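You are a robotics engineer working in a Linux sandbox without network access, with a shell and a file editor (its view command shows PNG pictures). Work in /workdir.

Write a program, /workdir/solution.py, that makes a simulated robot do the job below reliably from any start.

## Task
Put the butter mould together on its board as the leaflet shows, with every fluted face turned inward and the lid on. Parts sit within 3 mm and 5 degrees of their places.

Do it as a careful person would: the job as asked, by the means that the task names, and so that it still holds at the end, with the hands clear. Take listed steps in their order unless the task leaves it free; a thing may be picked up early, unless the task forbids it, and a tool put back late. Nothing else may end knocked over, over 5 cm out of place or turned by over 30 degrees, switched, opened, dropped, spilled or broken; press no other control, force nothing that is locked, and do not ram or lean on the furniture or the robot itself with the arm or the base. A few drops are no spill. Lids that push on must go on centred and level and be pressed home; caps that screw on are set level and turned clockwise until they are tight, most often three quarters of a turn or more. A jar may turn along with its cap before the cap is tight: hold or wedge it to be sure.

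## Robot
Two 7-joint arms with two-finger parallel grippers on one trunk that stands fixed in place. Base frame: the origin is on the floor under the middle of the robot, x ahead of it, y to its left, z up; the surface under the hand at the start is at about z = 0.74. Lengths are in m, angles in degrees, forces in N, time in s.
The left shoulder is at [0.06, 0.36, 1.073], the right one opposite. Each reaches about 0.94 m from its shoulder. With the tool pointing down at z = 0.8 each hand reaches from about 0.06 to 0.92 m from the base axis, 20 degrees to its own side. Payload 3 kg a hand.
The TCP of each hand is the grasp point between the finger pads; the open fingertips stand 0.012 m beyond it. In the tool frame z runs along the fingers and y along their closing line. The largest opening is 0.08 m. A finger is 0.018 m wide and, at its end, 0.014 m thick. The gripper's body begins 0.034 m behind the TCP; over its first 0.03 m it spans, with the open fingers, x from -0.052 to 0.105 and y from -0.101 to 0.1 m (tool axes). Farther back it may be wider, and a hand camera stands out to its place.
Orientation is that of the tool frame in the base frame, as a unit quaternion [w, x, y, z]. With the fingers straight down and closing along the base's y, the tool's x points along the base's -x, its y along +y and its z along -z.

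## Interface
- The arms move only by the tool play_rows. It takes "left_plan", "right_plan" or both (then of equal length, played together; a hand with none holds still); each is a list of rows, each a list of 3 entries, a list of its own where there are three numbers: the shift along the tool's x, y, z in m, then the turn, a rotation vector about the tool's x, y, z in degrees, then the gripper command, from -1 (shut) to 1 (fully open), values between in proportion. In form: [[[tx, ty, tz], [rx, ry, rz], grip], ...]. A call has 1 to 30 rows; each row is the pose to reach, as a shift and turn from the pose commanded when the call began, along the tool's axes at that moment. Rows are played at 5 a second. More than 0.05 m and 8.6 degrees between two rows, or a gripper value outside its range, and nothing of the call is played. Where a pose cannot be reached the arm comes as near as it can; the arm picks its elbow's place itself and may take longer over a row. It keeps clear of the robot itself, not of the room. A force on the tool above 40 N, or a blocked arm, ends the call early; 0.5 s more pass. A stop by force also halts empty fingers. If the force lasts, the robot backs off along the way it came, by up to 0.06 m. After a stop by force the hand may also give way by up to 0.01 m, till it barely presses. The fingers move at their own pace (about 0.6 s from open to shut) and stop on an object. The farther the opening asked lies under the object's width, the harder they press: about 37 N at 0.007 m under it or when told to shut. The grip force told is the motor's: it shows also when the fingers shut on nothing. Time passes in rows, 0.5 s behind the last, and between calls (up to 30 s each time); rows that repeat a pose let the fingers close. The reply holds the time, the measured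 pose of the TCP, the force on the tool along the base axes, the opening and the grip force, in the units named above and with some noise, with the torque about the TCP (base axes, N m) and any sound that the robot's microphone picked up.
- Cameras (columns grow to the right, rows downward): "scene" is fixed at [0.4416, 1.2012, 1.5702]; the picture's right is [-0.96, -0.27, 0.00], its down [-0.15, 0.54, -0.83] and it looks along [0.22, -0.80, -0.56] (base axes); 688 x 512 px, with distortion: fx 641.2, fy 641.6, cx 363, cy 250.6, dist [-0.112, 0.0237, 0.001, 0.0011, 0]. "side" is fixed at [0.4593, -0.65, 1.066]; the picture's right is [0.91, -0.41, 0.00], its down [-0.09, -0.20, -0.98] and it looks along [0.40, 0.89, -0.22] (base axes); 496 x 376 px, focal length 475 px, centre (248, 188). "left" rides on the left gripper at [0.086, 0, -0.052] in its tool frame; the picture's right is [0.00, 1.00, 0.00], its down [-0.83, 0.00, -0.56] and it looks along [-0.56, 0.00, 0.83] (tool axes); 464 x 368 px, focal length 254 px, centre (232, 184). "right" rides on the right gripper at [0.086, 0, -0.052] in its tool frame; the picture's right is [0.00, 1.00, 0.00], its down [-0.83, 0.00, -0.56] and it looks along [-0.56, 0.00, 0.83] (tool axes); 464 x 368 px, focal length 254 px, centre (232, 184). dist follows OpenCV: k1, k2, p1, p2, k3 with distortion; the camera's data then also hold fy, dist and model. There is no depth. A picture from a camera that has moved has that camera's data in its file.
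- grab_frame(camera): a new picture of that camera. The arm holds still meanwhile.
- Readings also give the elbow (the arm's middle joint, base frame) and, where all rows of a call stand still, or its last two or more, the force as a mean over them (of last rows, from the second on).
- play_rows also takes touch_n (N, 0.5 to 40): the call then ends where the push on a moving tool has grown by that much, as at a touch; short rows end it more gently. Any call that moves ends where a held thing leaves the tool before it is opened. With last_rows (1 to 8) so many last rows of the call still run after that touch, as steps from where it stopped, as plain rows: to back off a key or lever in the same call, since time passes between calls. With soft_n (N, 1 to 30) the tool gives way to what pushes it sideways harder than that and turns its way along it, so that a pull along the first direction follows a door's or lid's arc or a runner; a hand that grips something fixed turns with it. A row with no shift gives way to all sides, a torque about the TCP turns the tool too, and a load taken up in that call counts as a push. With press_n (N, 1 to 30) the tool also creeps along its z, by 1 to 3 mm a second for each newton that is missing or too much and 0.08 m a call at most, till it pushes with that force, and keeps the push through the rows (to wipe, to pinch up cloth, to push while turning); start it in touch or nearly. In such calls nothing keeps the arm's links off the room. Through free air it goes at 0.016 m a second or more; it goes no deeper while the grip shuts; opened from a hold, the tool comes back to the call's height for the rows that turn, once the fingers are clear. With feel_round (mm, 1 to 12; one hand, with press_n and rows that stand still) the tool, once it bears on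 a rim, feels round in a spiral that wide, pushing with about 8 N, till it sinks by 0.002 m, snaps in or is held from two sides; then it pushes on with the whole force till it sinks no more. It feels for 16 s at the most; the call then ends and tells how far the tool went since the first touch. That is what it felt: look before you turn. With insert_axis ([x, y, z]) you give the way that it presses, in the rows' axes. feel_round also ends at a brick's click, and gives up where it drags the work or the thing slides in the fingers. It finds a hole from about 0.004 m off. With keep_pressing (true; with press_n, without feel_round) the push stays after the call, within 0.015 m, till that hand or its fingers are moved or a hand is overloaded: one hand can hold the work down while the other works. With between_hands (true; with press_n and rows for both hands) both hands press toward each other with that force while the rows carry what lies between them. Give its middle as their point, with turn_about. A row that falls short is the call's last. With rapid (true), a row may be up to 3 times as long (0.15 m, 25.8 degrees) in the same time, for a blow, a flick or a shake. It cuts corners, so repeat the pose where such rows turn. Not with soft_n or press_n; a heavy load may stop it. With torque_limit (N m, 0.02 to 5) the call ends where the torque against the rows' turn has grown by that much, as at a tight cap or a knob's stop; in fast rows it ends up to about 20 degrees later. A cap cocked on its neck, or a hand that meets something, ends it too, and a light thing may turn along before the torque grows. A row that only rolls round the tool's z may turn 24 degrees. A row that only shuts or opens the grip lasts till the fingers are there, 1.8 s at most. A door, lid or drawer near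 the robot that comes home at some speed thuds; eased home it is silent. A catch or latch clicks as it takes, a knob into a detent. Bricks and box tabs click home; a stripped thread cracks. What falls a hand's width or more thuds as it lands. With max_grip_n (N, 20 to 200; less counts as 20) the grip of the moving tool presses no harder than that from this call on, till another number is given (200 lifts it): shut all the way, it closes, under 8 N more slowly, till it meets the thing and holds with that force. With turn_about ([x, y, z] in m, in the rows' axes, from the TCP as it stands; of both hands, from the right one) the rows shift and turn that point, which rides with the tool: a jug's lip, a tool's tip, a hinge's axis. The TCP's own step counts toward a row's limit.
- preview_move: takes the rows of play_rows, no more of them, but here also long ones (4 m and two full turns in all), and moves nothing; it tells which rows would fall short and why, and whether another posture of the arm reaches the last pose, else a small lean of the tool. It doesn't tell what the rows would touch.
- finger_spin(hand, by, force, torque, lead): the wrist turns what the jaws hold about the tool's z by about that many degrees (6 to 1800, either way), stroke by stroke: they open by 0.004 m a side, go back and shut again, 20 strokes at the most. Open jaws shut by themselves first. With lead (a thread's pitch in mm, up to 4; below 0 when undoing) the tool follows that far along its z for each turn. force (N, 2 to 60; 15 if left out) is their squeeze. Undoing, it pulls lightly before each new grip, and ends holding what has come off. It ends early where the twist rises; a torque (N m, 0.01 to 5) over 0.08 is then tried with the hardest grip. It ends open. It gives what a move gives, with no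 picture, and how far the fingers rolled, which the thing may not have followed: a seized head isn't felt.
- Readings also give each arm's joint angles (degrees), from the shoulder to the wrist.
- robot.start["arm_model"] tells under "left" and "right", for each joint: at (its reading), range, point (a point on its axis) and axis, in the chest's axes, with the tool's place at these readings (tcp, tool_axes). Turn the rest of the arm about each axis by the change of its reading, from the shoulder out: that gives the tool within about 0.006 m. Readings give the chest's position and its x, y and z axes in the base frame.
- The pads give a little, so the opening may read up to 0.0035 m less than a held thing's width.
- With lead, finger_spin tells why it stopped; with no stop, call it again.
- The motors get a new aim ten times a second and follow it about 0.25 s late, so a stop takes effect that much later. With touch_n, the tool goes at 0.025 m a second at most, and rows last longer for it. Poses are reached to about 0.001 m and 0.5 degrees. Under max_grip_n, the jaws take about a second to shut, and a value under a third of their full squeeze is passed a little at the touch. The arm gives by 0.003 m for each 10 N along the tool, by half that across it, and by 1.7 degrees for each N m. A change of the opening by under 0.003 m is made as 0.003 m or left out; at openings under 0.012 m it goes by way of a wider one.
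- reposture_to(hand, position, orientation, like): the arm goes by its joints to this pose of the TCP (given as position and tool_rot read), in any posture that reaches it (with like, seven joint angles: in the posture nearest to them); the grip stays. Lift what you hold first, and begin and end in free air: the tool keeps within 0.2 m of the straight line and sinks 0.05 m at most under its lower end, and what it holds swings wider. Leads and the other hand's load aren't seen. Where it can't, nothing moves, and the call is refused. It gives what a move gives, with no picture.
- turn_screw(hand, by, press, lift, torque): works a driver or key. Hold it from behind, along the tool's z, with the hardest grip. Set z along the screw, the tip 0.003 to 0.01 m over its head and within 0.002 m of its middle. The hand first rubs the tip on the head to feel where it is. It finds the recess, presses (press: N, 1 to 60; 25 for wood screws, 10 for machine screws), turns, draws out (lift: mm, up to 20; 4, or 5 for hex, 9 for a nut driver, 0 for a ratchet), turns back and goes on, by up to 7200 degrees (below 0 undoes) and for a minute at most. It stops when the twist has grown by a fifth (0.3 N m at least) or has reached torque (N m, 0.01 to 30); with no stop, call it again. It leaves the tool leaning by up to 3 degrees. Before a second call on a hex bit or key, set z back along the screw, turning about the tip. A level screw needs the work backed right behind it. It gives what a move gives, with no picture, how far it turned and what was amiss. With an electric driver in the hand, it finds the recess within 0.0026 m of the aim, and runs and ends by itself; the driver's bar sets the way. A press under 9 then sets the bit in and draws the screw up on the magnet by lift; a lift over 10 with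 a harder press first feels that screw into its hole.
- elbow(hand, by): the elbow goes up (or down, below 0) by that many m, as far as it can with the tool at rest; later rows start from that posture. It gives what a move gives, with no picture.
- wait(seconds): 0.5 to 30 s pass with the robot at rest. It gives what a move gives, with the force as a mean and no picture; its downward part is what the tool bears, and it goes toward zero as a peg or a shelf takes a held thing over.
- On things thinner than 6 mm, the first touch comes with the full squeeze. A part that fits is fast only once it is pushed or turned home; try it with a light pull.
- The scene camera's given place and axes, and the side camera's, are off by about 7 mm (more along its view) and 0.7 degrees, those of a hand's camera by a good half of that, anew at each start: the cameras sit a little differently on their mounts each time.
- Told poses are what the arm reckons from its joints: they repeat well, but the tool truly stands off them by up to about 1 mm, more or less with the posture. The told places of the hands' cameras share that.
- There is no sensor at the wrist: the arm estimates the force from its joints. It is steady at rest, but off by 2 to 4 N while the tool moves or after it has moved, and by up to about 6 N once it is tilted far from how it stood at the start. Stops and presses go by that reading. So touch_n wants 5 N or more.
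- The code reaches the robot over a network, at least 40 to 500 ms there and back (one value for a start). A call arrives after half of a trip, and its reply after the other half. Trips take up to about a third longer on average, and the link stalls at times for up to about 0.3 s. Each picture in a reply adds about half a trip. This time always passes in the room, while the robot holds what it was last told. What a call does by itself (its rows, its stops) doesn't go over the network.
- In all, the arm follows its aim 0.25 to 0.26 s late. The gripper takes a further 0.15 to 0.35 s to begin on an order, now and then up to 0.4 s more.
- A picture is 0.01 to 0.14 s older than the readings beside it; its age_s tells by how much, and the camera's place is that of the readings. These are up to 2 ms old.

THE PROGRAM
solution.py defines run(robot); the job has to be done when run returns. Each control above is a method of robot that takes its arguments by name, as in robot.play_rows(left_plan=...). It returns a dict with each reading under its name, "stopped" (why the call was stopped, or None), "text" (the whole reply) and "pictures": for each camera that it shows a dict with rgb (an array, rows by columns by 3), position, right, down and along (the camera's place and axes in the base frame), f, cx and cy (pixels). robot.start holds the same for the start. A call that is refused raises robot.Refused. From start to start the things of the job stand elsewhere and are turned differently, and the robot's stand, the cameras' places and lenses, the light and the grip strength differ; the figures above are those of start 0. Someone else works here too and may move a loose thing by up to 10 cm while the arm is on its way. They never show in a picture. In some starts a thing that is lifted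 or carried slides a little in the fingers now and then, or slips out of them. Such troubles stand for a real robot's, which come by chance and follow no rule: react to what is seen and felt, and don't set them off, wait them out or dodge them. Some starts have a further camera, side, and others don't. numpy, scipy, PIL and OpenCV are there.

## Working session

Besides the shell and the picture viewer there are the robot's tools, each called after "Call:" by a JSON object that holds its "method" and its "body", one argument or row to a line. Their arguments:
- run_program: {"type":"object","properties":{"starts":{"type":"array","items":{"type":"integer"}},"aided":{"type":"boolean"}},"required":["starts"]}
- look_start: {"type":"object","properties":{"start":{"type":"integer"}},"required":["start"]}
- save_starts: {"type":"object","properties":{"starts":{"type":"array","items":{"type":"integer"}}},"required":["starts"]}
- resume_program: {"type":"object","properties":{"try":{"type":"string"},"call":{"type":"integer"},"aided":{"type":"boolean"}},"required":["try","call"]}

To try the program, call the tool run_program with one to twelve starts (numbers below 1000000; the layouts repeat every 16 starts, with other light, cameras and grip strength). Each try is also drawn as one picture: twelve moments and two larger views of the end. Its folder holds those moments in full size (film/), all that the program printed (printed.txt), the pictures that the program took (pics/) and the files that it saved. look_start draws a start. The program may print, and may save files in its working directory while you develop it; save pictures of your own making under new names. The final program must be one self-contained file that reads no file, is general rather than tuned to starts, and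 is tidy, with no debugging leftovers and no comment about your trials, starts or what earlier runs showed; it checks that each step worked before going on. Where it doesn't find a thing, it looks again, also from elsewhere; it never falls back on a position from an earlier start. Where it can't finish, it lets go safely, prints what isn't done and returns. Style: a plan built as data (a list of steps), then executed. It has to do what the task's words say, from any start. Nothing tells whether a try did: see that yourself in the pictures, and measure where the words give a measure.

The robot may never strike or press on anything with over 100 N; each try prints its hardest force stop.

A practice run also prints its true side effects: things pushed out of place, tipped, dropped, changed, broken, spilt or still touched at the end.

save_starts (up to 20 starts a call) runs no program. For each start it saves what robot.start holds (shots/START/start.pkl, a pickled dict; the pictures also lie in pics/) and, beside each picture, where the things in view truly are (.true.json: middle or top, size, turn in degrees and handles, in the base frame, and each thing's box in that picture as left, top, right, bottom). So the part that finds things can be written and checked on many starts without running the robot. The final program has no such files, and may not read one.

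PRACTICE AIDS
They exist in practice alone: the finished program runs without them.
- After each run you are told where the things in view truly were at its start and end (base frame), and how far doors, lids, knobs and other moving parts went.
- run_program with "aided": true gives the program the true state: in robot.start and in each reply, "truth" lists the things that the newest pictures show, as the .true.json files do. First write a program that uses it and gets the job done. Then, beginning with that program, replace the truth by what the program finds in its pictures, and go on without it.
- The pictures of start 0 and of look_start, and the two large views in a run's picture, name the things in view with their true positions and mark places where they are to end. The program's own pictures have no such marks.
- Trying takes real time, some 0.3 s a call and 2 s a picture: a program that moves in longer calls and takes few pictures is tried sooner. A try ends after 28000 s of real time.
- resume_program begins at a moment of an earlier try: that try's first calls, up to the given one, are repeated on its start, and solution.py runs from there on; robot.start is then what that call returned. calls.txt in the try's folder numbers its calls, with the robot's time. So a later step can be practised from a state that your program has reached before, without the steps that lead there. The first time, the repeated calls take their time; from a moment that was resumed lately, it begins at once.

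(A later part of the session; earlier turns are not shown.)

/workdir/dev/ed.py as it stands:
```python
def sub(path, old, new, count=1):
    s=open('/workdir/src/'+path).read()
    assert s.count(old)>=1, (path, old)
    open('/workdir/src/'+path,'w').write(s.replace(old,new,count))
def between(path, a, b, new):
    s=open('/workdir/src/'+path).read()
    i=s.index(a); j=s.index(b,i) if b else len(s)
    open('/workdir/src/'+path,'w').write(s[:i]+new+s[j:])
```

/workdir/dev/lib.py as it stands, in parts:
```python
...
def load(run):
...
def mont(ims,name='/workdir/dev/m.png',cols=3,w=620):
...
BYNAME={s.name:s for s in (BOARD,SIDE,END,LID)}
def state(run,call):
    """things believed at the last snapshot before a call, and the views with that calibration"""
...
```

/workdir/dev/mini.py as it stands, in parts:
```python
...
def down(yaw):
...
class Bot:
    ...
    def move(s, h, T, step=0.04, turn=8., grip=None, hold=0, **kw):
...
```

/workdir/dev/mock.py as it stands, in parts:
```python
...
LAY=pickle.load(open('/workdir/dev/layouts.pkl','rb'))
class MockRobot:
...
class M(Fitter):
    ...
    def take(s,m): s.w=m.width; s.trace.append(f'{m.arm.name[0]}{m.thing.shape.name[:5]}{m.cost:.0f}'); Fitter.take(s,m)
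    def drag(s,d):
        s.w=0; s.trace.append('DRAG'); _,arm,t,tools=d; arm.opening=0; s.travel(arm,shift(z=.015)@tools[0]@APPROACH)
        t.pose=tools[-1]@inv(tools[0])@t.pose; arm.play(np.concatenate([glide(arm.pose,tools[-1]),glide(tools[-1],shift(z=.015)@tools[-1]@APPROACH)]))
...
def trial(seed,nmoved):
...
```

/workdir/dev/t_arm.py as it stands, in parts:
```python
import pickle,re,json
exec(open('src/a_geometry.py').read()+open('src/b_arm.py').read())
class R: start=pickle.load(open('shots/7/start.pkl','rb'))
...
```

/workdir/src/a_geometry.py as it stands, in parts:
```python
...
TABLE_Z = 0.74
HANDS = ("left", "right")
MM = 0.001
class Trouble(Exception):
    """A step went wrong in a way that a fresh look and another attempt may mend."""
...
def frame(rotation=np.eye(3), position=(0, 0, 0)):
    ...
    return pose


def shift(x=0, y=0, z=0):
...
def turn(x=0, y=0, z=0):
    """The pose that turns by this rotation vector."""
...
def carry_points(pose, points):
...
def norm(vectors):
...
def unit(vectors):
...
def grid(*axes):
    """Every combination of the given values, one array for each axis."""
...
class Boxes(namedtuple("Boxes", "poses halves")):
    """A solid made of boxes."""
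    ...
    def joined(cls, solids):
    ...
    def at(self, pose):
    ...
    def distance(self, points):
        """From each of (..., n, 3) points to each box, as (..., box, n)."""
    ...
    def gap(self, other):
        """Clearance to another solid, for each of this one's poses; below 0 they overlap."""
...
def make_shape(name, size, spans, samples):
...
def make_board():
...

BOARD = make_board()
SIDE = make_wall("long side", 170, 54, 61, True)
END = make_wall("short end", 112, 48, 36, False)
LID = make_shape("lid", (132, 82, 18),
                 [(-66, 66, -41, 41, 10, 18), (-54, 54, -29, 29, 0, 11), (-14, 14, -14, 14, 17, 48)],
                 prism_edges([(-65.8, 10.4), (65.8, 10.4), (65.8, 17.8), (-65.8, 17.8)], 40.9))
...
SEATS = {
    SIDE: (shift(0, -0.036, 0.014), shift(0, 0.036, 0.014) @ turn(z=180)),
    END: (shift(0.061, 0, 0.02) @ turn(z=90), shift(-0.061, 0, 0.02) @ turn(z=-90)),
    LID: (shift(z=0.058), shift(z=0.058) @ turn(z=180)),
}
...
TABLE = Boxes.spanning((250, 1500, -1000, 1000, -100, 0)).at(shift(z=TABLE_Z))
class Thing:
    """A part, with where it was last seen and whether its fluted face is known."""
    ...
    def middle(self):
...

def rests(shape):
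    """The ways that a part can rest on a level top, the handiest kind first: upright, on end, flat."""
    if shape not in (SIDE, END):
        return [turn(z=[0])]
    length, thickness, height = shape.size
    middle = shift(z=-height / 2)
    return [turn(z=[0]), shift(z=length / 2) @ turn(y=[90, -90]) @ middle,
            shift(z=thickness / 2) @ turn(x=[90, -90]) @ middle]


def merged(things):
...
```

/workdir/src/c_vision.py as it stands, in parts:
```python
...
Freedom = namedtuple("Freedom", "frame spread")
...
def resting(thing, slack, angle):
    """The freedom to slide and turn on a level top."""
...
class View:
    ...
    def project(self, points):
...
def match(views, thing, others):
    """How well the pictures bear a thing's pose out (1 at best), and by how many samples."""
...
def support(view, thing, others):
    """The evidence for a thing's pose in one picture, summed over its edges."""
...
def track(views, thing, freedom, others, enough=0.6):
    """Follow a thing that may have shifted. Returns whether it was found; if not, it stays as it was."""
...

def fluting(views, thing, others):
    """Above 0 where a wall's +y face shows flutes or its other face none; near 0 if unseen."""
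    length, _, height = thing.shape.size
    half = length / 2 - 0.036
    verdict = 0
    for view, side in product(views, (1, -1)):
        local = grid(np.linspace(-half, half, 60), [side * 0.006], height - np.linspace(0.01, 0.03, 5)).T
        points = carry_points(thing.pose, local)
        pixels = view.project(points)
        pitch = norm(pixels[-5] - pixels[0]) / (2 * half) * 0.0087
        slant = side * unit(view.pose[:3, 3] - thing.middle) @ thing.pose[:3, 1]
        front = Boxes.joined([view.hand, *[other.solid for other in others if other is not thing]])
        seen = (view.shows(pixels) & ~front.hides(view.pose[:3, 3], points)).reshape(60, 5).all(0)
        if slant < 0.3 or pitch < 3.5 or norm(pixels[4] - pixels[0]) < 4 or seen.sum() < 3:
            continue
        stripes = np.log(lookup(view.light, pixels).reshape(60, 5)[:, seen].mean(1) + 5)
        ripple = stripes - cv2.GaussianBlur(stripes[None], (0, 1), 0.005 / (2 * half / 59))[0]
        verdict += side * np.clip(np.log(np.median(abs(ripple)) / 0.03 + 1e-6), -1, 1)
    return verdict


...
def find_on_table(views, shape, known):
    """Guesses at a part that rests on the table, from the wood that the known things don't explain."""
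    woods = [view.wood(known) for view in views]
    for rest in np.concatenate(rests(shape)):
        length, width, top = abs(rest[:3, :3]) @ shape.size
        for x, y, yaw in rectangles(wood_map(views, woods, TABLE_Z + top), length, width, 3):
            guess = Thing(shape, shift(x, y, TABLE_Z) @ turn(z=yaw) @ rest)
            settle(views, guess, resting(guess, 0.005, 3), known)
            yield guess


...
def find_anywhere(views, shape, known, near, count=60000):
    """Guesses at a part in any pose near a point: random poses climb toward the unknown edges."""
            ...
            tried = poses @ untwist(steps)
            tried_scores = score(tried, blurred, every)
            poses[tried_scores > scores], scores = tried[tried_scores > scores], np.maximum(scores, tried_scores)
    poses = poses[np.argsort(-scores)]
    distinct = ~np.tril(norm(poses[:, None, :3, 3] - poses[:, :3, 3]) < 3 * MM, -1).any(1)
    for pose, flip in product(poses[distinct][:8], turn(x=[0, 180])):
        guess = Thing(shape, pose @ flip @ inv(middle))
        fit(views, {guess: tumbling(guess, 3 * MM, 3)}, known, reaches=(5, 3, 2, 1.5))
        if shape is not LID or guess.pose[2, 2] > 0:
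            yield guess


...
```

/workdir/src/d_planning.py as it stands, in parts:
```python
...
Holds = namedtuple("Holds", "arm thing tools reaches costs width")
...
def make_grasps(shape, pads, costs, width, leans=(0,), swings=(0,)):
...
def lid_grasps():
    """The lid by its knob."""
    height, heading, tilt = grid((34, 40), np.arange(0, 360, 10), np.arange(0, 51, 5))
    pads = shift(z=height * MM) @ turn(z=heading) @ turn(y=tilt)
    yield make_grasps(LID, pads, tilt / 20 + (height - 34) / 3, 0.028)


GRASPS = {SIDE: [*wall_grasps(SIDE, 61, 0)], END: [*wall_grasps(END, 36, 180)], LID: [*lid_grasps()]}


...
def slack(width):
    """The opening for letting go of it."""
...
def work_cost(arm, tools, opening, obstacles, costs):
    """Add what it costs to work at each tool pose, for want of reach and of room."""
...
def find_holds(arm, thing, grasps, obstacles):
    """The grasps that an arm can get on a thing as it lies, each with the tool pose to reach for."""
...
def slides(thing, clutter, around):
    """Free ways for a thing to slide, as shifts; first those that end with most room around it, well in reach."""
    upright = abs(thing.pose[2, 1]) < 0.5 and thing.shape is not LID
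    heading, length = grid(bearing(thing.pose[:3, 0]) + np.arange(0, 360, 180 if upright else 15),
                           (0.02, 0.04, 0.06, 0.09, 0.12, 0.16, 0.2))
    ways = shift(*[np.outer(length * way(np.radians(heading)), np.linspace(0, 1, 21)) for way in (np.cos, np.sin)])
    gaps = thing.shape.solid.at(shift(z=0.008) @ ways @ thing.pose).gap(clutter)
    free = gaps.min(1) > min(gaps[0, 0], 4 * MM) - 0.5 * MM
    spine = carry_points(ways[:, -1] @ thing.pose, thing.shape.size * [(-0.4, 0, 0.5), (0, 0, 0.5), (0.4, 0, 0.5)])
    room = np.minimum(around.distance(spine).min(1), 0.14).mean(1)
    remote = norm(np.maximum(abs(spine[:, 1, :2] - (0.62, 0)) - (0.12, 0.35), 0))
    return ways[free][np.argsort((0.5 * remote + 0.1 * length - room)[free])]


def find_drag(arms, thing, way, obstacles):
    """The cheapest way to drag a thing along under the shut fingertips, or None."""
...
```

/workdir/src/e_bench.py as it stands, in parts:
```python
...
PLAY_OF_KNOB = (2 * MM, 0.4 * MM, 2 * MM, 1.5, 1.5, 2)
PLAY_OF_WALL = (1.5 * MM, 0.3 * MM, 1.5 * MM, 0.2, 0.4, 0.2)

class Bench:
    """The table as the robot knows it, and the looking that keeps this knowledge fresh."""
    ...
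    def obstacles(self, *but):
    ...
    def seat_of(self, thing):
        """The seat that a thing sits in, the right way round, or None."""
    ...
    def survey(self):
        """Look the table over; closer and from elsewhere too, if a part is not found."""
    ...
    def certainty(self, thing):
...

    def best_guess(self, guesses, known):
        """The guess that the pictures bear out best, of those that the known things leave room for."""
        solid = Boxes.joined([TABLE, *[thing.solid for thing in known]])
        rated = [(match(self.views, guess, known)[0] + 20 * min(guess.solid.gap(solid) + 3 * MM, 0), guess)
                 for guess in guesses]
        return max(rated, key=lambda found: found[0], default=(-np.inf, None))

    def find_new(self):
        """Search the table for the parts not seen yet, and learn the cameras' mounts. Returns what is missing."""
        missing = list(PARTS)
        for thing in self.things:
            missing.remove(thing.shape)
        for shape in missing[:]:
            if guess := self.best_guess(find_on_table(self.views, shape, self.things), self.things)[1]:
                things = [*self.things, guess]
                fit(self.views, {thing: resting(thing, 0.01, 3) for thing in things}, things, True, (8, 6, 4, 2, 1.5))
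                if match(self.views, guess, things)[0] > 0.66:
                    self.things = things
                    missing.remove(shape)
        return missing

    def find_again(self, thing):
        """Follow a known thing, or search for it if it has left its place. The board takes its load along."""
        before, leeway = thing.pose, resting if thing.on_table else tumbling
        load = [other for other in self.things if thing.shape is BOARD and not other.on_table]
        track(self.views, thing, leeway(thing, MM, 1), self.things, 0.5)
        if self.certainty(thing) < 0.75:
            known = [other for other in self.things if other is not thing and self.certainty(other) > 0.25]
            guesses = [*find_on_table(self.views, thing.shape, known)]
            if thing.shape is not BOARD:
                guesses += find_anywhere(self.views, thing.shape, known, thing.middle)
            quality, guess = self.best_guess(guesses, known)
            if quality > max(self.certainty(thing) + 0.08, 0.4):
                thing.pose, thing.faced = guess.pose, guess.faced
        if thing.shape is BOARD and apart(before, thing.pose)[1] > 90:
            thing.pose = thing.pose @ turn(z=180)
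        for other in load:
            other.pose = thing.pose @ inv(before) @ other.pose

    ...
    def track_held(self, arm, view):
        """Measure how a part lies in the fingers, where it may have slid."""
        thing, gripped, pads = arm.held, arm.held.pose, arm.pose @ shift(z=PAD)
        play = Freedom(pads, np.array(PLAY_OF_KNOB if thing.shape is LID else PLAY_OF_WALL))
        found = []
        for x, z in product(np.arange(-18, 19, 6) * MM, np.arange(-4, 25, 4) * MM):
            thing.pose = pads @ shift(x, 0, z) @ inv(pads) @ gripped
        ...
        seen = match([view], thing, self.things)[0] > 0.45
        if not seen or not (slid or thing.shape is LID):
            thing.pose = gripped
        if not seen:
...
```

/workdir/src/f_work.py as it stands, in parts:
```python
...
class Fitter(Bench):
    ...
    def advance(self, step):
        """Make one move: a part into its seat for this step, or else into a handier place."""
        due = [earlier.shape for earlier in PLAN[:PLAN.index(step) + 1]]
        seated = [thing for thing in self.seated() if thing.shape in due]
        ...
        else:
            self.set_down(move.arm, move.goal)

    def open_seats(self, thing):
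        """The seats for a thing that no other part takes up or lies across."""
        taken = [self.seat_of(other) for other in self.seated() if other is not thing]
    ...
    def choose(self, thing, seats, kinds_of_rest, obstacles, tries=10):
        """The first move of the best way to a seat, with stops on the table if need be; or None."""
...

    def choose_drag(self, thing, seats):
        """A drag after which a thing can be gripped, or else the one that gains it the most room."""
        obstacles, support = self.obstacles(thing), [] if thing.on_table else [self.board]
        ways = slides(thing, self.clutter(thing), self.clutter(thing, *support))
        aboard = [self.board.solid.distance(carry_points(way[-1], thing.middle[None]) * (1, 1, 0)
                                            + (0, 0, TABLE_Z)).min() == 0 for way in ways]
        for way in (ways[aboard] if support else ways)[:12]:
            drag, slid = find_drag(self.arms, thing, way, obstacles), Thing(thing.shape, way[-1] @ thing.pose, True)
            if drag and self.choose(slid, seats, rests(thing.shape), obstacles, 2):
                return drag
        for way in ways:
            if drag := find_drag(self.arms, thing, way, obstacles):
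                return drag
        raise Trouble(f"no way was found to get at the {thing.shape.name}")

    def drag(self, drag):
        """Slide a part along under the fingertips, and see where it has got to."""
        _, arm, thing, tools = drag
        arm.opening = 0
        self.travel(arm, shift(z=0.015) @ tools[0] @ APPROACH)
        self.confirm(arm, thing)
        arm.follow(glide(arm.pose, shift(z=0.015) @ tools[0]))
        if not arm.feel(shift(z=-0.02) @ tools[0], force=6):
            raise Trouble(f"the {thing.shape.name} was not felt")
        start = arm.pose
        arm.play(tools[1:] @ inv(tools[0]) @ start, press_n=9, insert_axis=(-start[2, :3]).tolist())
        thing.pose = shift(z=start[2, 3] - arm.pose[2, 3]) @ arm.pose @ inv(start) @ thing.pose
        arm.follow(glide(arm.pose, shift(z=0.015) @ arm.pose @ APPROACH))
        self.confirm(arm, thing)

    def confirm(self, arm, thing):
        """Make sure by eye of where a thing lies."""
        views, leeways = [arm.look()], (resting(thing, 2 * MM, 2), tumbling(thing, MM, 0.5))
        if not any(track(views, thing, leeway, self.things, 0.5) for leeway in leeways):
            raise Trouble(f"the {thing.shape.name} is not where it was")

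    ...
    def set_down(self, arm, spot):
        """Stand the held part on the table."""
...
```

View /workdir/runs/018_start67/film.png

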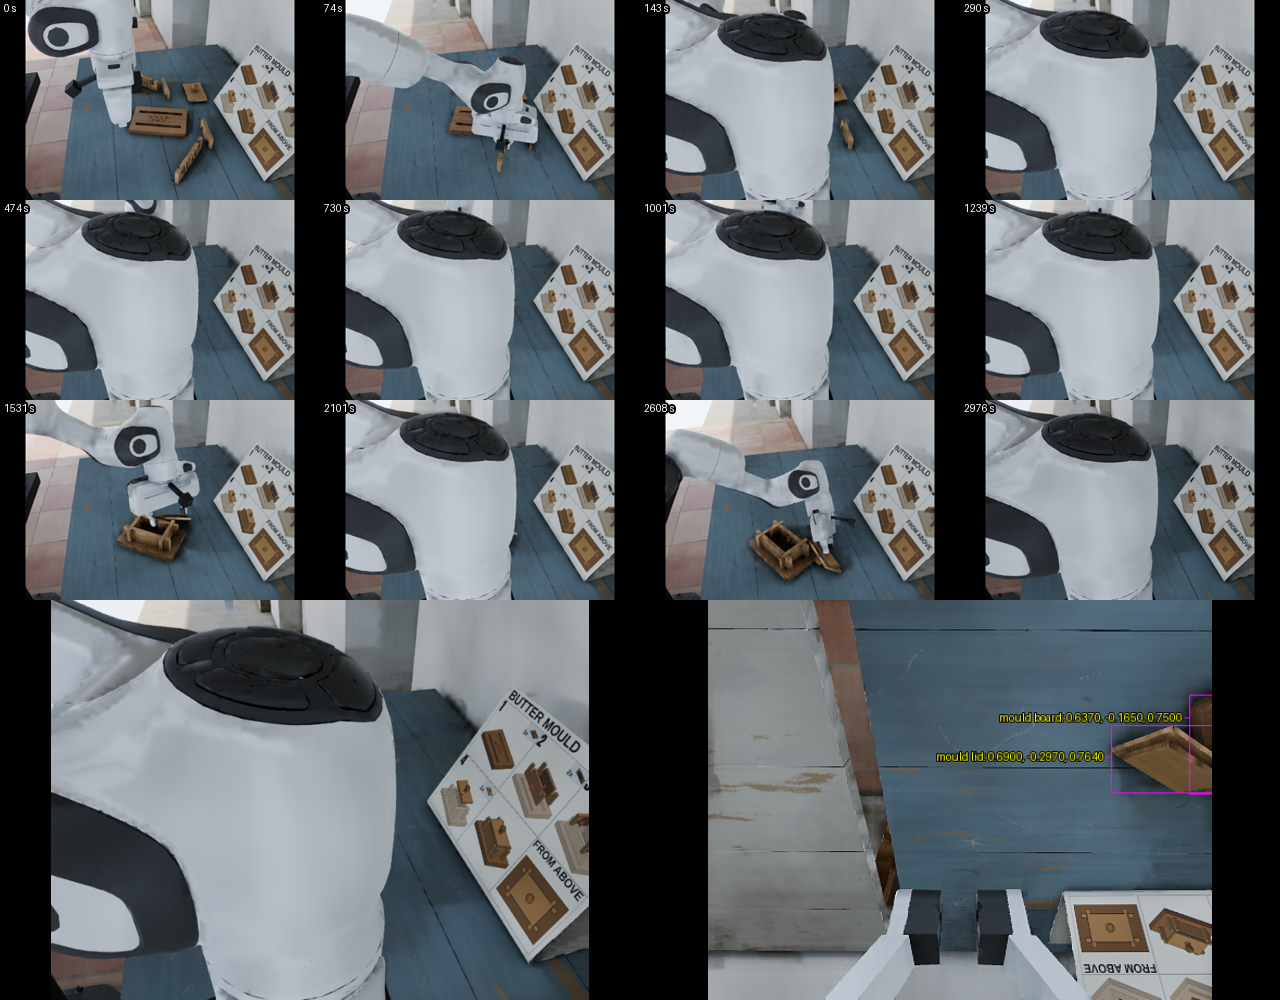

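```bash
cd /workdir; export OMP_NUM_THREADS=1; head -c 900 runs/018_start67/printed.txt; python3 - <<'E'
exec(open('/workdir/dev/lib.py').read())
log,S=pickle.load(open('runs/018_start67/log.pkl','rb'))
last=None
for i,(n,k,r) in enumerate(log[:420]):
    if n=='grab_frame':
        x=[(t['centre'],t['yaw'],t['tilt'],t['foot_top_z']) for t in r.get('truth',[]) if t['name']=='mould lid']
        if x and x!=last: print(i,x); last=x
E
cat /tmp/m0.txt | cut -c1-300
```

```text
[17]R:long/up/0 [34]L:long/up/0 [53]L:short/up/0 [72]R:short/up/8 [93]L:lid/up/8 <drop 121> Looking again: the lid slipped out of the left hand.
[124]L:lid/up~23@19/1 <drop 100> Looking again: the lid slipped out of the left hand.
[154]L:lid/up~43@28/1 Looking again: the fingers closed to 0 mm on the lid.
[179]L:lid/up~43@28/1 Looking again: the fingers closed to 0 mm on the lid.
[207]L:lid/up~41@29/3 Looking again: the fingers closed to 0 mm on the lid.
[236]L:lid/up~43@28/5 Looking again: the fingers closed to 0 mm on the lid.
[263]L:lid/up~38@30/3 Looking again: the fingers closed to 0 mm on the lid.
[293]L:lid/up~44@28/5 Looking again: the fingers closed to 0 mm on the lid.
[321]L:lid/up~43@28/7 Looking again: the left hand touched something on its way to the lid.
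[345]L:lid/up~43@27/8 Looking again: the fingers closed to 0 mm on the lid.
[373]L:lid/up~43@28/7 Looking again: the fing3 [([0.921, 0.114, 0.764], 86.0, 0, [0.74, 0.788])]
103 [([0.843, 0.037, 0.868], -160.0, 64, [0.81, 0.927])]
105 [([0.838, 0.033, 0.87], -154.0, 64, [0.816, 0.923])]
110 [([0.783, 0.055, 0.773], 162.0, 22, [0.735, 0.81])]
133 [([0.779, 0.05, 0.846], 162.0, 20, [0.809, 0.883])]
135 [([0.766, 0.03, 0.856], 162.0, 16, [0.821, 0.89])]
140 [([0.791, 0.119, 0.764], 160.0, 136, [0.718, 0.81])]
159 [([0.791, 0.118, 0.764], 160.0, 136, [0.718, 0.81])]
165 [([0.792, 0.116, 0.764], 161.0, 136, [0.718, 0.81])]
184 [([0.792, 0.115, 0.764], 161.0, 136, [0.718, 0.81])]
186 [([0.791, 0.11, 0.764], 161.0, 136, [0.718, 0.81])]
193 [([0.799, 0.09, 0.764], 158.0, 136, [0.718, 0.81])]
213 [([0.799, 0.086, 0.764], 156.0, 138, [0.718, 0.811])]
215 [([0.797, 0.08, 0.764], 155.0, 137, [0.718, 0.811])]
222 [([0.793, 0.072, 0.764], 152.0, 136, [0.718, 0.81])]
241 [([0.789, 0.064, 0.764], 152.0, 136, [0.718, 0.81])]
243 [([0.784, 0.056, 0.764], 152.0, 136, [0.718, 0.81])]
249 [([0.781, 0.049, 0.764], 153.0, 136, [0.718, 0.81])]
268 [([0.781, 0.048, 0.764], 153.0, 136, [0.718, 0.81])]
270 [([0.781, 0.047, 0.764], 153.0, 136, [0.718, 0.81])]
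278 [([0.78, 0.044, 0.764], 153.0, 136, [0.718, 0.81])]
298 [([0.78, 0.043, 0.764], 153.0, 136, [0.718, 0.81])]
300 [([0.78, 0.041, 0.764], 152.0, 136, [0.718, 0.81])]
307 [([0.78, 0.028, 0.764], 152.0, 136, [0.718, 0.81])]
331 [([0.781, 0.027, 0.764], 151.0, 136, [0.718, 0.81])]
350 [([0.78, 0.025, 0.764], 151.0, 136, [0.718, 0.81])]
352 [([0.775, 0.014, 0.764], 150.0, 136, [0.718, 0.81])]
359 [([0.77, 0.005, 0.764], 150.0, 136, [0.718, 0.81])]
380 [([0.77, 0.004, 0.764], 150.0, 136, [0.718, 0.81])]
388 [([0.768, -0.001, 0.764], 151.0, 136, [0.718, 0.81])]
409 [([0.768, -0.003, 0.764], 151.0, 137, [0.718, 0.81])]
416 [([0.769, -0.013, 0.764], 151.0, 136, [0.718, 0.81])]
156 LEFT 2 [('board', [0.8, 0.02]), ('long side', [0.62, 0.15])] rlong 1 llong 2 lshort0 DRAG DRAG DRAG DRAG DRAG DRAG DRAG DRAG DRAG DRAG DRAG [] 1093s
306 LEFT 2 [('long side', [0.88, -0.26]), ('board', [0.79, 0.12])] llong 1 rlong 10 lshort0 DRAG DRAG DRAG DRAG DRAG DRAG DRAG DRAG DRAG DRAG DRAG [] 1006s
332 LEFT 4 [('board', [0.83, -0.1])] rlong 0 DRAG DRAG DRAG DRAG DRAG DRAG DRAG DRAG DRAG DRAG DRAG DRAG DRAG [] 1129s
```

```bash
cd /workdir; export OMP_NUM_THREADS=1; python3 - <<'E'
exec(open('/workdir/dev/lib.py').read())
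ims=[]
for run,call in (('runs/017_start57',104),('runs/017_start52',102),('runs/017_start52',100)):
    things,V,log,st=state(run,call)
    v=V[max(c for c in V if c<=call)]; lid=[t for t in things if t.shape is LID][0]
    track([v],lid,resting(lid,2*MM,2),things)
    sc=6; c=v.project(carry_points(lid.pose,np.array([[0,0,.035]])))[0]
    im=cv2.resize(v.rgb,None,fx=sc,fy=sc,interpolation=cv2.INTER_CUBIC)
    a=np.radians(np.arange(0,360,15))
    for r,z,col in ((10,48,(255,0,0)),(14,44,(0,255,0)),(14,36,(0,255,255)),(8,30,(255,0,255))):
        for p in v.project(carry_points(lid.pose,np.stack([r*np.cos(a),r*np.sin(a),0*a+z],1)*MM)): cv2.circle(im,tuple(((p+.5)*sc).astype(int)),2,col,-1)
    x,y=(c*sc).astype(int); im=np.pad(im,((400,400),(400,400),(0,0)))[y+110:y+690,x+35:x+765]; ims.append(im)
mont(ims,cols=3,w=520)
log,S=pickle.load(open('runs/018_start63/log.pkl','rb'))
for i in range(120,175):
    n,k,r=log[i]
    if n=='grab_frame': print(i,[(t['centre'],t['yaw'],t['tilt']) for t in r['truth'] if t['name'] in('long mould side','mould board') and t['centre'][2]<.77])
    elif 'press_n' in k:
        h='left' if 'left_plan' in k else 'right'; print(i,h,log[i-1][2][h+'_position'],r[h+'_position'],r[h+'_force'],(r['stopped'] or '')[:60])
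E
```

```text
122 [([0.655, -0.025, 0.75], -11.0, 0), ([0.662, -0.141, 0.746], 169.0, 90)]
126 right [0.6624, -0.1421, 0.7642] [0.6455, -0.1382, 0.7642] [3.3, -1.7, 8.7] 
129 [([0.655, -0.025, 0.75], -11.0, 0), ([0.644, -0.137, 0.746], 169.0, 90)]
133 [([0.655, -0.025, 0.75], -11.0, 0), ([0.644, -0.137, 0.746], 169.0, 90)]
137 left [0.6447, -0.1369, 0.7642] [0.6284, -0.1344, 0.7641] [4.7, -0.8, 9.1] 
140 [([0.655, -0.025, 0.75], -11.0, 0), ([0.626, -0.134, 0.746], 169.0, 90)]
142 [([0.655, -0.025, 0.75], -11.0, 0), ([0.626, -0.134, 0.746], 169.0, 90)]
146 left [0.6267, -0.134, 0.7641] [0.645, -0.1399, 0.7642] [-3.5, 1.5, 10.4] 
149 [([0.655, -0.025, 0.75], -11.0, 0), ([0.644, -0.139, 0.746], 169.0, 90)]
151 [([0.655, -0.025, 0.75], -11.0, 0), ([0.644, -0.139, 0.746], 169.0, 90)]
155 left [0.6443, -0.1389, 0.7644] [0.6262, -0.1356, 0.7642] [2.8, -2.0, 10.6] 
158 [([0.655, -0.025, 0.75], -11.0, 0), ([0.624, -0.134, 0.746], 169.0, 90)]
160 [([0.655, -0.025, 0.75], -11.0, 0), ([0.624, -0.134, 0.746], 169.0, 90)]
164 left [0.6245, -0.1344, 0.7641] [0.6444, -0.1389, 0.7642] [-3.9, 1.3, 9.1] 
167 [([0.655, -0.025, 0.75], -11.0, 0), ([0.643, -0.138, 0.746], 169.0, 90)]
169 [([0.655, -0.025, 0.75], -11.0, 0), ([0.643, -0.138, 0.746], 169.0, 90)]
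173 left [0.6444, -0.1387, 0.764] [0.6277, -0.135, 0.7642] [4.4, 0.0, 9.7] 
```

View /workdir/dev/m.png

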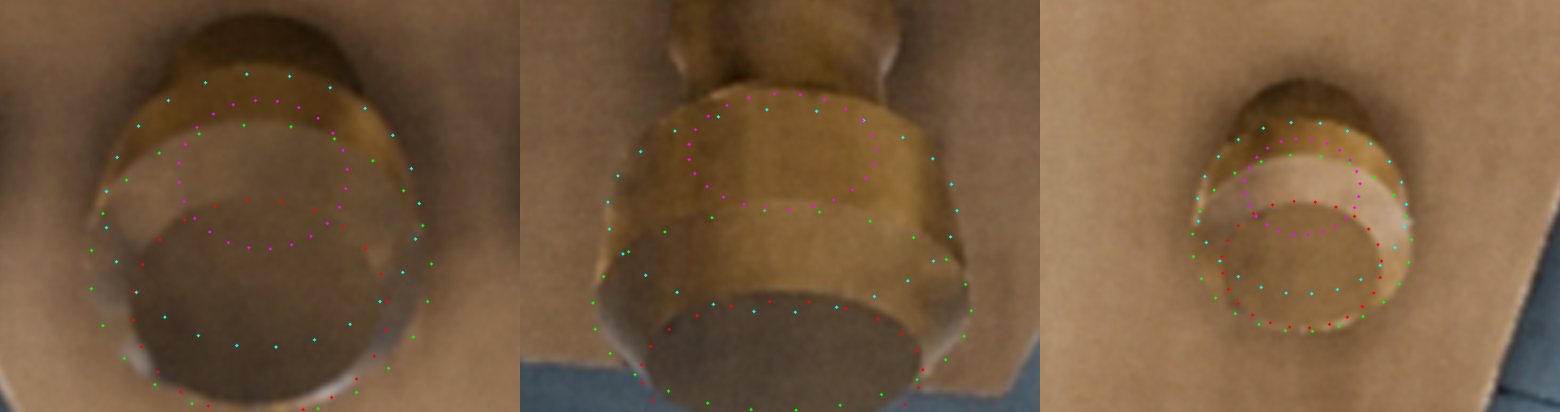

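```bash
cd /workdir; export OMP_NUM_THREADS=1; pkill -f dev/mock.py; cat /tmp/m0.txt | cut -c1-100; cat > /tmp/r63.py <<'E'
exec(open('/workdir/dev/lib.py').read())
things,V,log,st=state('runs/018_start63',121)
B=Bench.__new__(Bench); B.things=things; B.views=[v for c,v in V.items() if 103<c<121]; print([v.call for v in B.views])
t=[t for t in things if t.shape is SIDE and t.middle[2]<.77][0]; print(t.middle,B.certainty(t),t.pose[2])
known=[o for o in things if o is not t]
for g in find_on_table(B.views,SIDE,known): print(g.middle,g.pose[2,:3],match(B.views,g,known))
E
python3 /tmp/r63.py; cat > /tmp/mk.py <<'E'
src=open('/workdir/dev/mock.py').read().split("if __name__")[0]; exec(src)
ims=[]
def topview(F,extra=()):
    im=np.full((500,630,3),255,np.uint8)
    def px(p): return np.stack([315-p[:,1]*630,500-(p[:,0]-.35)*630],1).astype(np.int32)
    for s,col in [(l,(200,200,200)) for l in F.leaflet]+[(t.solid,(200,150,80) if t.shape is BOARD else (120,60,0)) for t in F.things]:
        for pose,half in zip(*s): cv2.fillConvexPoly(im,cv2.convexHull(px(carry_points(pose,grid(*[(-1,1)]*3).T*half))),col)
    for a in F.arms: cv2.circle(im,tuple(px(a.shoulder[None])[0]),int(.9*630),(0,0,255))
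    return im
class Stop(Exception): pass
def cd(s,t,seats):
    ims.append(topview(s)); obs=s.obstacles(t)
    holds=[find_holds(a,t,g,obs) for a in s.arms for g in GRASPS[t.shape]]
    print(t.shape.name,t.middle,len(seats),[len(h.tools) for h in holds])
    big=[Holds(a,t,GRASPS[t.shape][0].tools,GRASPS[t.shape][0].tools,GRASPS[t.shape][0].costs,.012) for a in s.arms]
    print(' any grasp at seat',[[np.isfinite(work_cost(h.arm,g@h.tools,slack(.012),obs,h.costs)).sum() for h in big] for g in seats],[g[:3,3] for g in seats])
    raise Stop
M.choose_drag=cd
for seed in (156,306,332):
    try: trial(seed,seed//16%2+1)
    except Stop: pass
mont(ims,cols=3,w=520)
E
python3 /tmp/mk.py
```

```text
156 LEFT 2 [('board', [0.8, 0.02]), ('long side', [0.62, 0.15])] rlong 1 llong 2 lshort0 DRAG DRAG D
306 LEFT 2 [('long side', [0.88, -0.26]), ('board', [0.79, 0.12])] llong 1 rlong 10 lshort0 DRAG DRA
332 LEFT 4 [('board', [0.83, -0.1])] rlong 0 DRAG DRAG DRAG DRAG DRAG DRAG DRAG DRAG DRAG DRAG DRAG 
[106, 108, 111, 114, 116, 119]
[ 0.663 -0.142  0.751] 0.790996853598354 [ 0.001 -0.975  0.222  0.745]
[ 0.975 -0.133  0.767] [-0. -0.  1.] (np.float64(-1.3092346373492039), np.int64(419))
[ 0.975 -0.122  0.767] [-0.  0.  1.] (np.float64(-1.3252796137107994), np.int64(424))
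[ 0.749 -0.655  0.767] [-0. -0.  1.] (np.float64(0.4224098868992018), np.int64(92))
[ 0.55  -0.246  0.825] [-1.  0. -0.] (np.float64(-1.677458734223337), np.int64(264))
[0.581 0.251 0.825] [-1.  0. -0.] (np.float64(-1.515430394340964), np.int64(272))
[0.574 0.24  0.825] [-1. -0. -0.] (np.float64(-1.7179194618673885), np.int64(272))
[ 0.55  -0.246  0.825] [ 1. -0. -0.] (np.float64(-1.7100189388662144), np.int64(276))
[0.582 0.253 0.825] [1. 0. 0.] (np.float64(-1.5094288618362257), np.int64(271))
[0.574 0.241 0.825] [ 1. -0.  0.] (np.float64(-1.6679296383912536), np.int64(261))
[ 0.663 -0.141  0.746] [-0.  1. -0.] (np.float64(0.8659344260026569), np.int64(494))
[ 0.693 -0.147  0.746] [0. 1. 0.] (np.float64(0.08527773320077656), np.int64(499))
[ 0.633 -0.135  0.746] [0. 1. 0.] (np.float64(0.006643413780686373), np.int64(499))
[ 0.663 -0.141  0.746] [-0. -1. -0.] (np.float64(0.6640153475897107), np.int64(499))
[ 0.693 -0.147  0.746] [ 0. -1.  0.] (np.float64(0.03133418017094678), np.int64(505))
[ 0.633 -0.135  0.746] [ 0. -1.  0.] (np.float64(0.001205262683686756), np.int64(504))
```

View /workdir/dev/m.png

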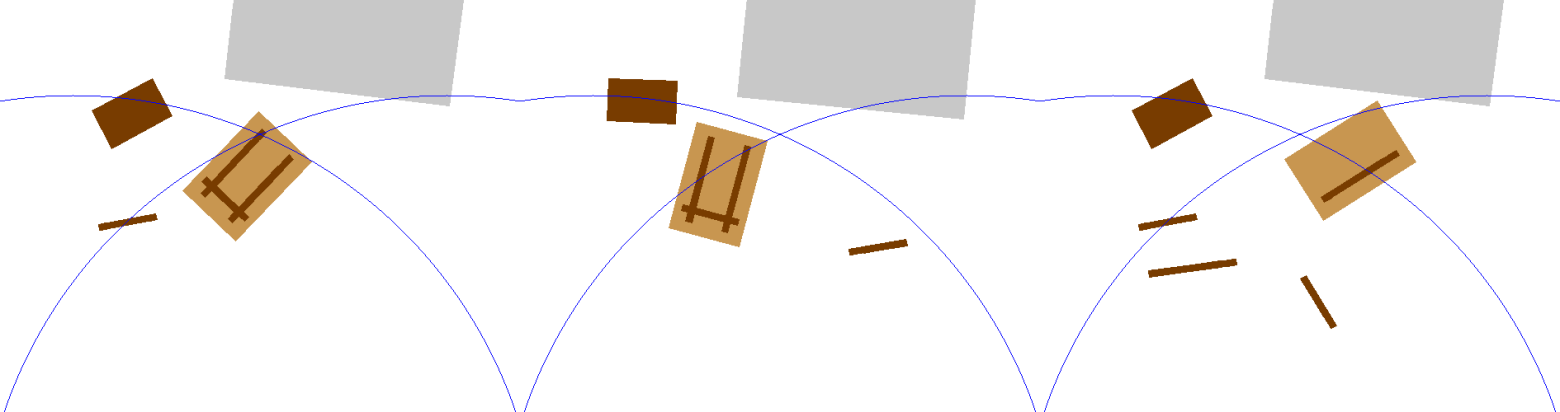

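```bash
cd /workdir; export OMP_NUM_THREADS=1; python3 - <<'E'
exec(open('/workdir/dev/ed.py').read())
# knob model
sub('a_geometry.py','BOARD = make_board()','''def make_knob():
    """The rims of the lid's knob, in the lid's frame."""
    up, samples = np.array([0, 0, 1.0]), []
    for out, along, *_ in np.swapaxes(turn(z=np.arange(0, 360, 15))[:, :3, :3], 1, 2):
        faces = up, unit(out + up), out, unit(out - up)
        for (radius, z), above, below in zip(((10, 48), (14, 44), (14, 35)), faces, faces[1:]):
            samples.append(((radius * out + z * up) * MM, along, above, below, False))
    return make_shape("knob", (28, 28, 48), [(-66, 66, -41, 41, 10, 18)], samples)


BOARD = make_board()
KNOB = make_knob()''')
between('a_geometry.py','def rests(','    length, thickness','''def rests(shape):
    """The ways to put a part down, the handiest kind first: upright, on end, flat.

    A lid may also be let go leaning on a long edge, to tip onto its plug.
    """
    if shape is BOARD:
        return [turn(z=[0])]
    if shape is LID:
        return [turn(z=[0]), shift(z=0.025) @ turn(x=[50, -50])]
''')
sub('d_planning.py','"""The lid by its knob."""','"""The lid by its knob; and by its rim, for when it lies upside down."""')
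sub('d_planning.py','''(height - 34) / 3, 0.028)
''','''(height - 34) / 3, 0.028)
    along, tilt, flip, roll = grid(np.arange(-40, 41, 10), np.arange(-10, 41, 10), (0, 180), (90, -90))
    pads = shift(z=0.009) @ turn(x=roll) @ turn(z=flip) @ shift(along * MM, 0, 0.025) @ turn(y=tilt)
    yield make_grasps(LID, pads, 2 + abs(along) / 20 + abs(tilt) / 25, 0.018, (0, 8, -8, 16, -16))
''')
sub('d_planning.py',"abs(thing.pose[2, 1]) < 0.5 and thing.shape is not LID","thing.shape in (SIDE, END) and abs(thing.pose[2, 1]) < 0.5")
sub('c_vision.py','''        if shape is not LID or guess.pose[2, 2] > 0:
            yield guess
''','''        yield guess
''')
sub('c_vision.py','''def fluting(''','''def knob_side(views, lid, others):
    """The lid's pose or that pose upside down, whichever puts the knob where the pictures show it."""
    others = [other for other in others if other is not lid]
    poses = lid.pose, lid.pose @ shift(z=0.0282) @ turn(x=180)
    return max(poses, key=lambda pose: sum(support(view, Thing(KNOB, pose), others) for view in views))


def fluting(''')
sub('c_vision.py',"    for rest in np.concatenate(rests(shape)):","    for rest in rests(shape)[0] if shape is LID else np.concatenate(rests(shape)):")
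between('e_bench.py','    def best_guess(','    def find_new(','''    def rating(self, guess, known):
        """How well the pictures bear a guess out; less if the known things leave no room for it."""
        solid = Boxes.joined([TABLE, *[thing.solid for thing in known]])
        return match(self.views, guess, known)[0] + 20 * min(guess.solid.gap(solid) + 3 * MM, 0) + 0.05 * guess.on_table

''')
sub('e_bench.py',"            if guess := self.best_guess(find_on_table(self.views, shape, self.things), self.things)[1]:","""            guesses = find_on_table(self.views, shape, self.things)
            if guess := max(guesses, key=lambda guess: self.rating(guess, self.things), default=None):""")
between('e_bench.py','        if self.certainty(thing) < 0.75:','        if thing.shape is BOARD and apart','''        certainty = self.certainty(thing)
        if certainty < 0.75 or not thing.on_table and self.seat_of(thing) is None:
            known = [other for other in self.things if other is not thing and self.certainty(other) > 0.25]
            guesses = [*find_on_table(self.views, thing.shape, known)]
            if certainty < 0.75 and thing.shape is not BOARD:
                guesses += find_anywhere(self.views, thing.shape, known, thing.middle)
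            guess = max(guesses, key=lambda guess: self.rating(guess, known), default=None)
            if guess and self.rating(guess, known) > max(certainty + (0.12 if thing.on_table else 0.05), 0.4):
                thing.pose, thing.faced = guess.pose, guess.faced
        if thing.shape is LID and not thing.on_table:
            thing.pose = knob_side(self.views, thing, self.things)
''')
sub('e_bench.py',"PLAY_OF_KNOB if thing.shape is LID else PLAY_OF_WALL))","PLAY_OF_KNOB if by_knob else PLAY_OF_PLATE))")
sub('e_bench.py',"        play = Freedom(pads,","        by_knob = thing.shape is LID and arm.width > 0.022\n        play = Freedom(pads,")
sub('e_bench.py',"not (slid or thing.shape is LID)","not (slid or by_knob)")
sub('e_bench.py',"PLAY_OF_WALL =","PLAY_OF_PLATE =")
# drags
between('f_work.py','    def choose_drag(','    def drag(','''    def choose_drag(self, thing, seats):
        """A level drag after which a thing can be gripped, or else the drag that gains it the most room."""
        obstacles, clutter = self.obstacles(thing), self.clutter(thing)
        level_ways = ways = slides(thing, clutter, clutter)
        if not thing.on_table:
            below = np.array([[*thing.middle[:2], TABLE_Z]])
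            level_ways = [way for way in slides(thing, clutter, self.clutter(thing, self.board))
                          if not self.board.solid.distance(carry_points(way[-1], below)).any()]
        for way in level_ways[:12]:
            drag, slid = find_drag(self.arms, thing, way, obstacles), Thing(thing.shape, way[-1] @ thing.pose, True)
            if drag and self.choose(slid, seats, rests(thing.shape), obstacles, 2):
                return drag
        for way in ways:
            if drag := find_drag(self.arms, thing, way, obstacles):
                return drag
        raise Trouble(f"no way was found to get at the {thing.shape.name}")

    def in_reach(self, board, spare):
        """Whether every seat of a board in this pose could be worked at, even a little farther off."""
        obstacles = Boxes.joined([TABLE, *self.leaflet])
        seats = [(GRASPS[shape][0], shift(spare) @ board @ seat) for shape in SEATS for seat in SEATS[shape]]
        return all(any(np.isfinite(work_cost(arm, seat @ tools, slack(width), obstacles, costs)).any()
                       for arm in self.arms) for (tools, costs, width, _), seat in seats)

    def board_drag(self):
        """A drag that brings the bare board within reach, if it needs one."""
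        board, clutter = self.board, self.clutter(self.board)
        if not all(thing.on_table for thing in self.things) or self.in_reach(board.pose, 0.008):
            return None
        ways = sorted(slides(board, clutter, clutter), key=lambda way: norm(way[-1, :3, 3]))
        drags = (find_drag(self.arms, board, way, self.obstacles(board))
                 for way in ways if self.in_reach(way[-1] @ board.pose, 0.025))
        return next(filter(None, drags), None)

''')
sub('f_work.py','''        due = [earlier''','''        if drag := self.board_drag():
            return self.drag(drag)
        due = [earlier''')
sub('f_work.py','''            self.set_down(move.arm, move.goal)
''','''            self.set_down(move.arm, move.goal)
            if not move.thing.on_table:
                self.survey()
''')
sub('f_work.py',"press_n=9","press_n=10")
E
cat > /tmp/t1.py <<'E'
exec(open('/workdir/dev/mock.py').read().split("if __name__")[0])
MOST_MOVES=12
for s in range(16):
    start,things,leaflet=LAY[s]; R=MockRobot(start); F=M(R); F.leaflet=[Boxes(*l) for l in leaflet]; F.things=[Thing(BYNAME[n],p.copy(),f) for n,p,f in things]
    print(s,sum(F.in_reach(F.board.pose,x) for x in np.arange(0,.06,.004))*4,end='; ')
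for seed in (156,306,332): F=trial(seed,seed//16%2+1); print(F.trace,F.board.middle)
E
python3 /tmp/t1.py > /tmp/t1.txt 2>&1 &
cat > /tmp/t2.py <<'E'
exec(open('/workdir/dev/lib.py').read())
import warnings
def sup(views,lid,others):
    others=[o for o in others if o is not lid]
    return [round(sum(support(v,Thing(KNOB,p),others) for v in views),1) for p in (lid.pose,lid.pose@shift(z=.0282)@turn(x=180))]
for run in ['runs/018_start67','runs/018_start69','runs/018_start66','runs/015_start39','runs/015_start34','runs/015_start35']+sorted(glob.glob('runs/017*')):
    log,S,A,C,V=load(run); out=[]
    for k,st in enumerate(S):
        if len(st['things'])<6 or not(k and S[k-1]['call']<st['call']-10): continue
        views=[v for v in V if S[k-1]['call']<v.call<=st['call']]
        if len(views)<6 or sum(v.tool[2,3]>1 for v in views)<6: continue
        for h in HANDS: C[h].mount=st['mounts'][h]; C[h].tones=list(st['tones'][h])
        things=[Thing(BYNAME[n],p,f) for n,p,f in st['things']]; lid=[t for t in things if t.shape is LID][0]
        tr=[t['tilt'] for v in views for t in v.truth if t['name']=='mould lid']
        out.append((tr[-1],*map(float,sup(views,lid,things))))
    print(run[-2:],out[:14],flush=True)
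E
python3 /tmp/t2.py; wait; cat /tmp/t1.txt
```

```text
67 [(0, 27.1, 0.0), (22, 19.9, 0.0), (136, -39.6, 11.2), (136, -37.3, 16.0), (136, -28.4, 3.6), (136, -36.1, 10.1), (136, -45.6, -1.4), (136, -39.6, 3.4), (136, -37.4, 4.4), (136, -39.8, 4.1), (136, -40.2, 1.1), (136, -39.7, -1.4), (136, -39.2, -0.4), (136, -39.5, -1.0)]
69 [(0, 24.6, 0.0), (0, 21.0, 0.0), (0, 19.8, 0.0), (21, 39.1, 0.0)]
66 [(0, 19.3, 0.0), (0, 16.2, 0.0), (0, 19.3, 0.0), (0, 19.1, 0.0), (0, 22.1, 0.0), (0, 12.9, 0.0)]
39 [(0, 23.0, 0.0), (0, 26.9, 0.0), (0, 18.6, 0.0), (0, 20.7, 0.0), (0, 25.8, 0.0), (0, 25.5, 0.0)]
34 [(0, 19.4, 0.0), (0, 20.1, 0.0)]
35 [(0, 27.3, 0.0), (0, 25.1, 0.0)]
43 [(0, 3.8, -1.1)]
51 [(0, 30.1, 0.0)]
52 [(0, 12.7, 0.0), (0, 18.0, 0.4)]
53 [(0, 16.7, 0.0)]
54 [(0, 13.8, 0.0)]
55 [(0, 25.7, 0.0), (0, 37.5, 0.0), (0, 32.1, 0.0), (0, 28.6, 0.0)]
56 [(0, 5.5, -1.5)]
57 [(0, 2.2, 0.0)]
58 [(0, 17.7, 0.0)]
59 [(0, 11.8, -4.2)]
60 [(0, 14.5, 3.2)]
61 [(0, 30.3, -0.5), (0, 9.5, -4.2)]
Still running in the background as job /tmp/bash_jobs.1000/89bc1a246289 (pid 5476).
```

```bash
cd /workdir; cat /tmp/t1.txt; pkill -f /tmp/t1.py; export OMP_NUM_THREADS=1; cat > /tmp/t1.py <<'E'
exec(open('/workdir/dev/mock.py').read().split("if __name__")[0])
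class Stop(Exception): pass
_bd=M.board_drag
def bd(s):
    t0=time.time(); d=_bd(s); b=s.board; c=s.clutter(b); ways=slides(b,c,c)
    print(b.middle,s.in_reach(b.pose,.008),s.in_reach(b.pose,0),len(ways),d and d.tools[-1,:3,3]-d.tools[0,:3,3],round(time.time()-t0,1),file=sys.stderr,flush=True); raise Stop
M.board_drag=bd
for s in range(16):
    start,things,leaflet=LAY[s]; R=MockRobot(start); F=M(R); F.leaflet=[Boxes(*l) for l in leaflet]; F.things=[Thing(BYNAME[n],p.copy(),f) for n,p,f in things]
    print(s,sum(F.in_reach(F.board.pose,x) for x in np.arange(0,.06,.008))*8,end='; ',flush=True)
for seed in (156,306,332):
    try: F=trial(seed,seed//16%2+1)
    except Stop: pass
E
timeout 300 python3 /tmp/t1.py
```

```text
0 64; 1 64; 2 40; 3 64; 4 64; 5 64; 6 64; 7 64; 8 32; 9 64; 10 40; 11 64; 12 24; 13 64; 14 64; 15 64; [0.804 0.025 0.75 ] True True 85 None 0.2
[0.788 0.119 0.75 ] False False 90 [-0.04 -0.    0.  ] 1.5
[ 0.834 -0.096  0.75 ] False False 60 [-0.029  0.027  0.   ] 0.3
```

```bash
cd /workdir; export OMP_NUM_THREADS=1; python3 - <<'E'
exec(open('/workdir/dev/ed.py').read())
between('f_work.py','    def in_reach(','    def board_drag(','''    def in_reach(self, board, spare):
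        """Whether every seat of a board in this pose could be worked at, even a little farther off."""
        board, built = shift(spare) @ board, [TABLE, *self.leaflet]
        for shape, seats in SEATS.items():
            tools, costs, width, _ = GRASPS[shape][0]
            for seat, twin in (seats, seats[::-1]):
                obstacles = Boxes.joined([*built, BOARD.solid.at(board), shape.solid.at(board @ twin)]
                                         if shape is not LID else built)
                if all(np.isinf(work_cost(arm, board @ seat @ tools, slack(width), obstacles, costs)).all()
                       for arm in self.arms):
                    return False
            built += [shape.solid.at(board @ seat) for seat in seats]
        return True

''')
sub('c_vision.py',"    return max(poses, key=lambda pose: sum(support(view, Thing(KNOB, pose), others) for view in views))",
"    return max(poses, key=lambda pose: 5 * pose[2, 2] + sum(support(view, Thing(KNOB, pose), others) for view in views))")
E
timeout 300 python3 /tmp/t1.py; cat > /tmp/t3.py <<'E'
exec(open('/workdir/dev/mock.py').read().split("if __name__")[0])
class Stop(Exception): pass
def cd(s,t,seats):
    obs=s.obstacles(t)
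    holds=[find_holds(a,t,g,obs) for a in s.arms for g in GRASPS[t.shape]]
    print(t.shape.name,t.middle,len(seats),[len(h.tools) for h in holds],s.trace)
    G=GRASPS[t.shape][0]
    for g in seats:
        for a in s.arms:
            c=work_cost(a,g@G.tools,slack(.012),obs,G.costs); print(a.name,np.isfinite(c).sum(),c.min())
    raise Stop
M.choose_drag=cd
for seed in (156,306,332):
    try: F=trial(seed,seed//16%2+1); print(seed,F.trace)
    except Stop: pass
E
timeout 250 python3 /tmp/t3.py
```

```text
0 64; 1 64; 2 8; 3 64; 4 64; 5 64; 6 64; 7 64; 8 32; 9 64; 10 40; 11 64; 12 24; 13 64; 14 64; 15 64; 156 ['DRAG', 'rlong 0', 'llong 1', 'lshort0', 'lshort16', 'rshort1', 'llid3']
306 ['DRAG', 'llong 1', 'rlong 5', 'lshort0', 'lshort2', 'llid8']
332 ['DRAG', 'rlong 0', 'llong 9', 'rshort1', 'lshort16', 'rshort1', 'llid4'][0.804 0.025 0.75 ] False False 85 [-0.038 -0.011  0.   ] 2.4
[0.788 0.119 0.75 ] False False 90 [-0.06 -0.    0.  ] 5.7
[ 0.834 -0.096  0.75 ] False False 60 [-0.029  0.027  0.   ] 0.3
```

```bash
cd /workdir; cat dev/mkresume.py; grep -n "" runs/018_start67/calls.txt | sed -n '130,142p' | cut -c1-150; export OMP_NUM_THREADS=1; python3 - <<'E'
import pickle
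log,S=pickle.load(open('/workdir/runs/018_start67/log.pkl','rb'))
print([s['call'] for s in S][:14])
E
```

```text
# builds solution.py with the remembered state of a recorded drop (development only)
import pickle,sys,glob,numpy as np
n=sys.argv[1]
log,dbg=pickle.load(open(f'/workdir/runs/012_start{n}/log.pkl','rb'))
L=lambda a:np.asarray(a).tolist()
st=dict(things=[(s,L(p),bool(f)) for s,p,f in dbg['things']],mounts={k:L(v) for k,v in dbg['mounts'].items()},tones={k:L(v) for k,v in dbg['tones'].items()},leaf=[L(a[1:]) for a in dbg['furniture']])
src=''.join(open(f).read() for f in sorted(glob.glob('/workdir/src/[a-z]_*.py')))
src+=f'''

_ST={st!r}
_init=Bench.__init__
def _i(self,robot):
    _init(self,robot)
    names={{s.name:s for s in PARTS}}
    self.things=[Thing(names[s],np.array(p),f) for s,p,f in _ST['things']]
    self.leaflet=[Boxes(*map(np.array,_ST['leaf']))]
    for a in self.arms: a.camera.mount=np.array(_ST['mounts'][a.name]); a.camera.tones=list(_ST['tones'][a.name])
    self.busy=min(self.arms,key=lambda a:abs(a.pose[1,3]))
Bench.__init__=_i
'''+open('/workdir/dev/hook.py').read()
open('/workdir/solution.py','w').write(src); print('call',dbg['call']-1)
130:130 332.4 s play_rows
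131:131 333.6 s play_rows
132:132 335.5 s play_rows
133:133 335.6 s grab_frame
134:134 337.6 s play_rows
135:135 337.8 s grab_frame
136:136 339.2 s play_rows
137:137 340.9 s play_rows
138:138 343.2 s play_rows
139:139 347.7 s play_rows
140:140 347.9 s grab_frame
141:141 352.5 s play_rows
142:142 352.7 s grab_frame
[1, 17, 34, 53, 72, 93, 109, 124, 139, 154, 161, 179, 189, 207]
```

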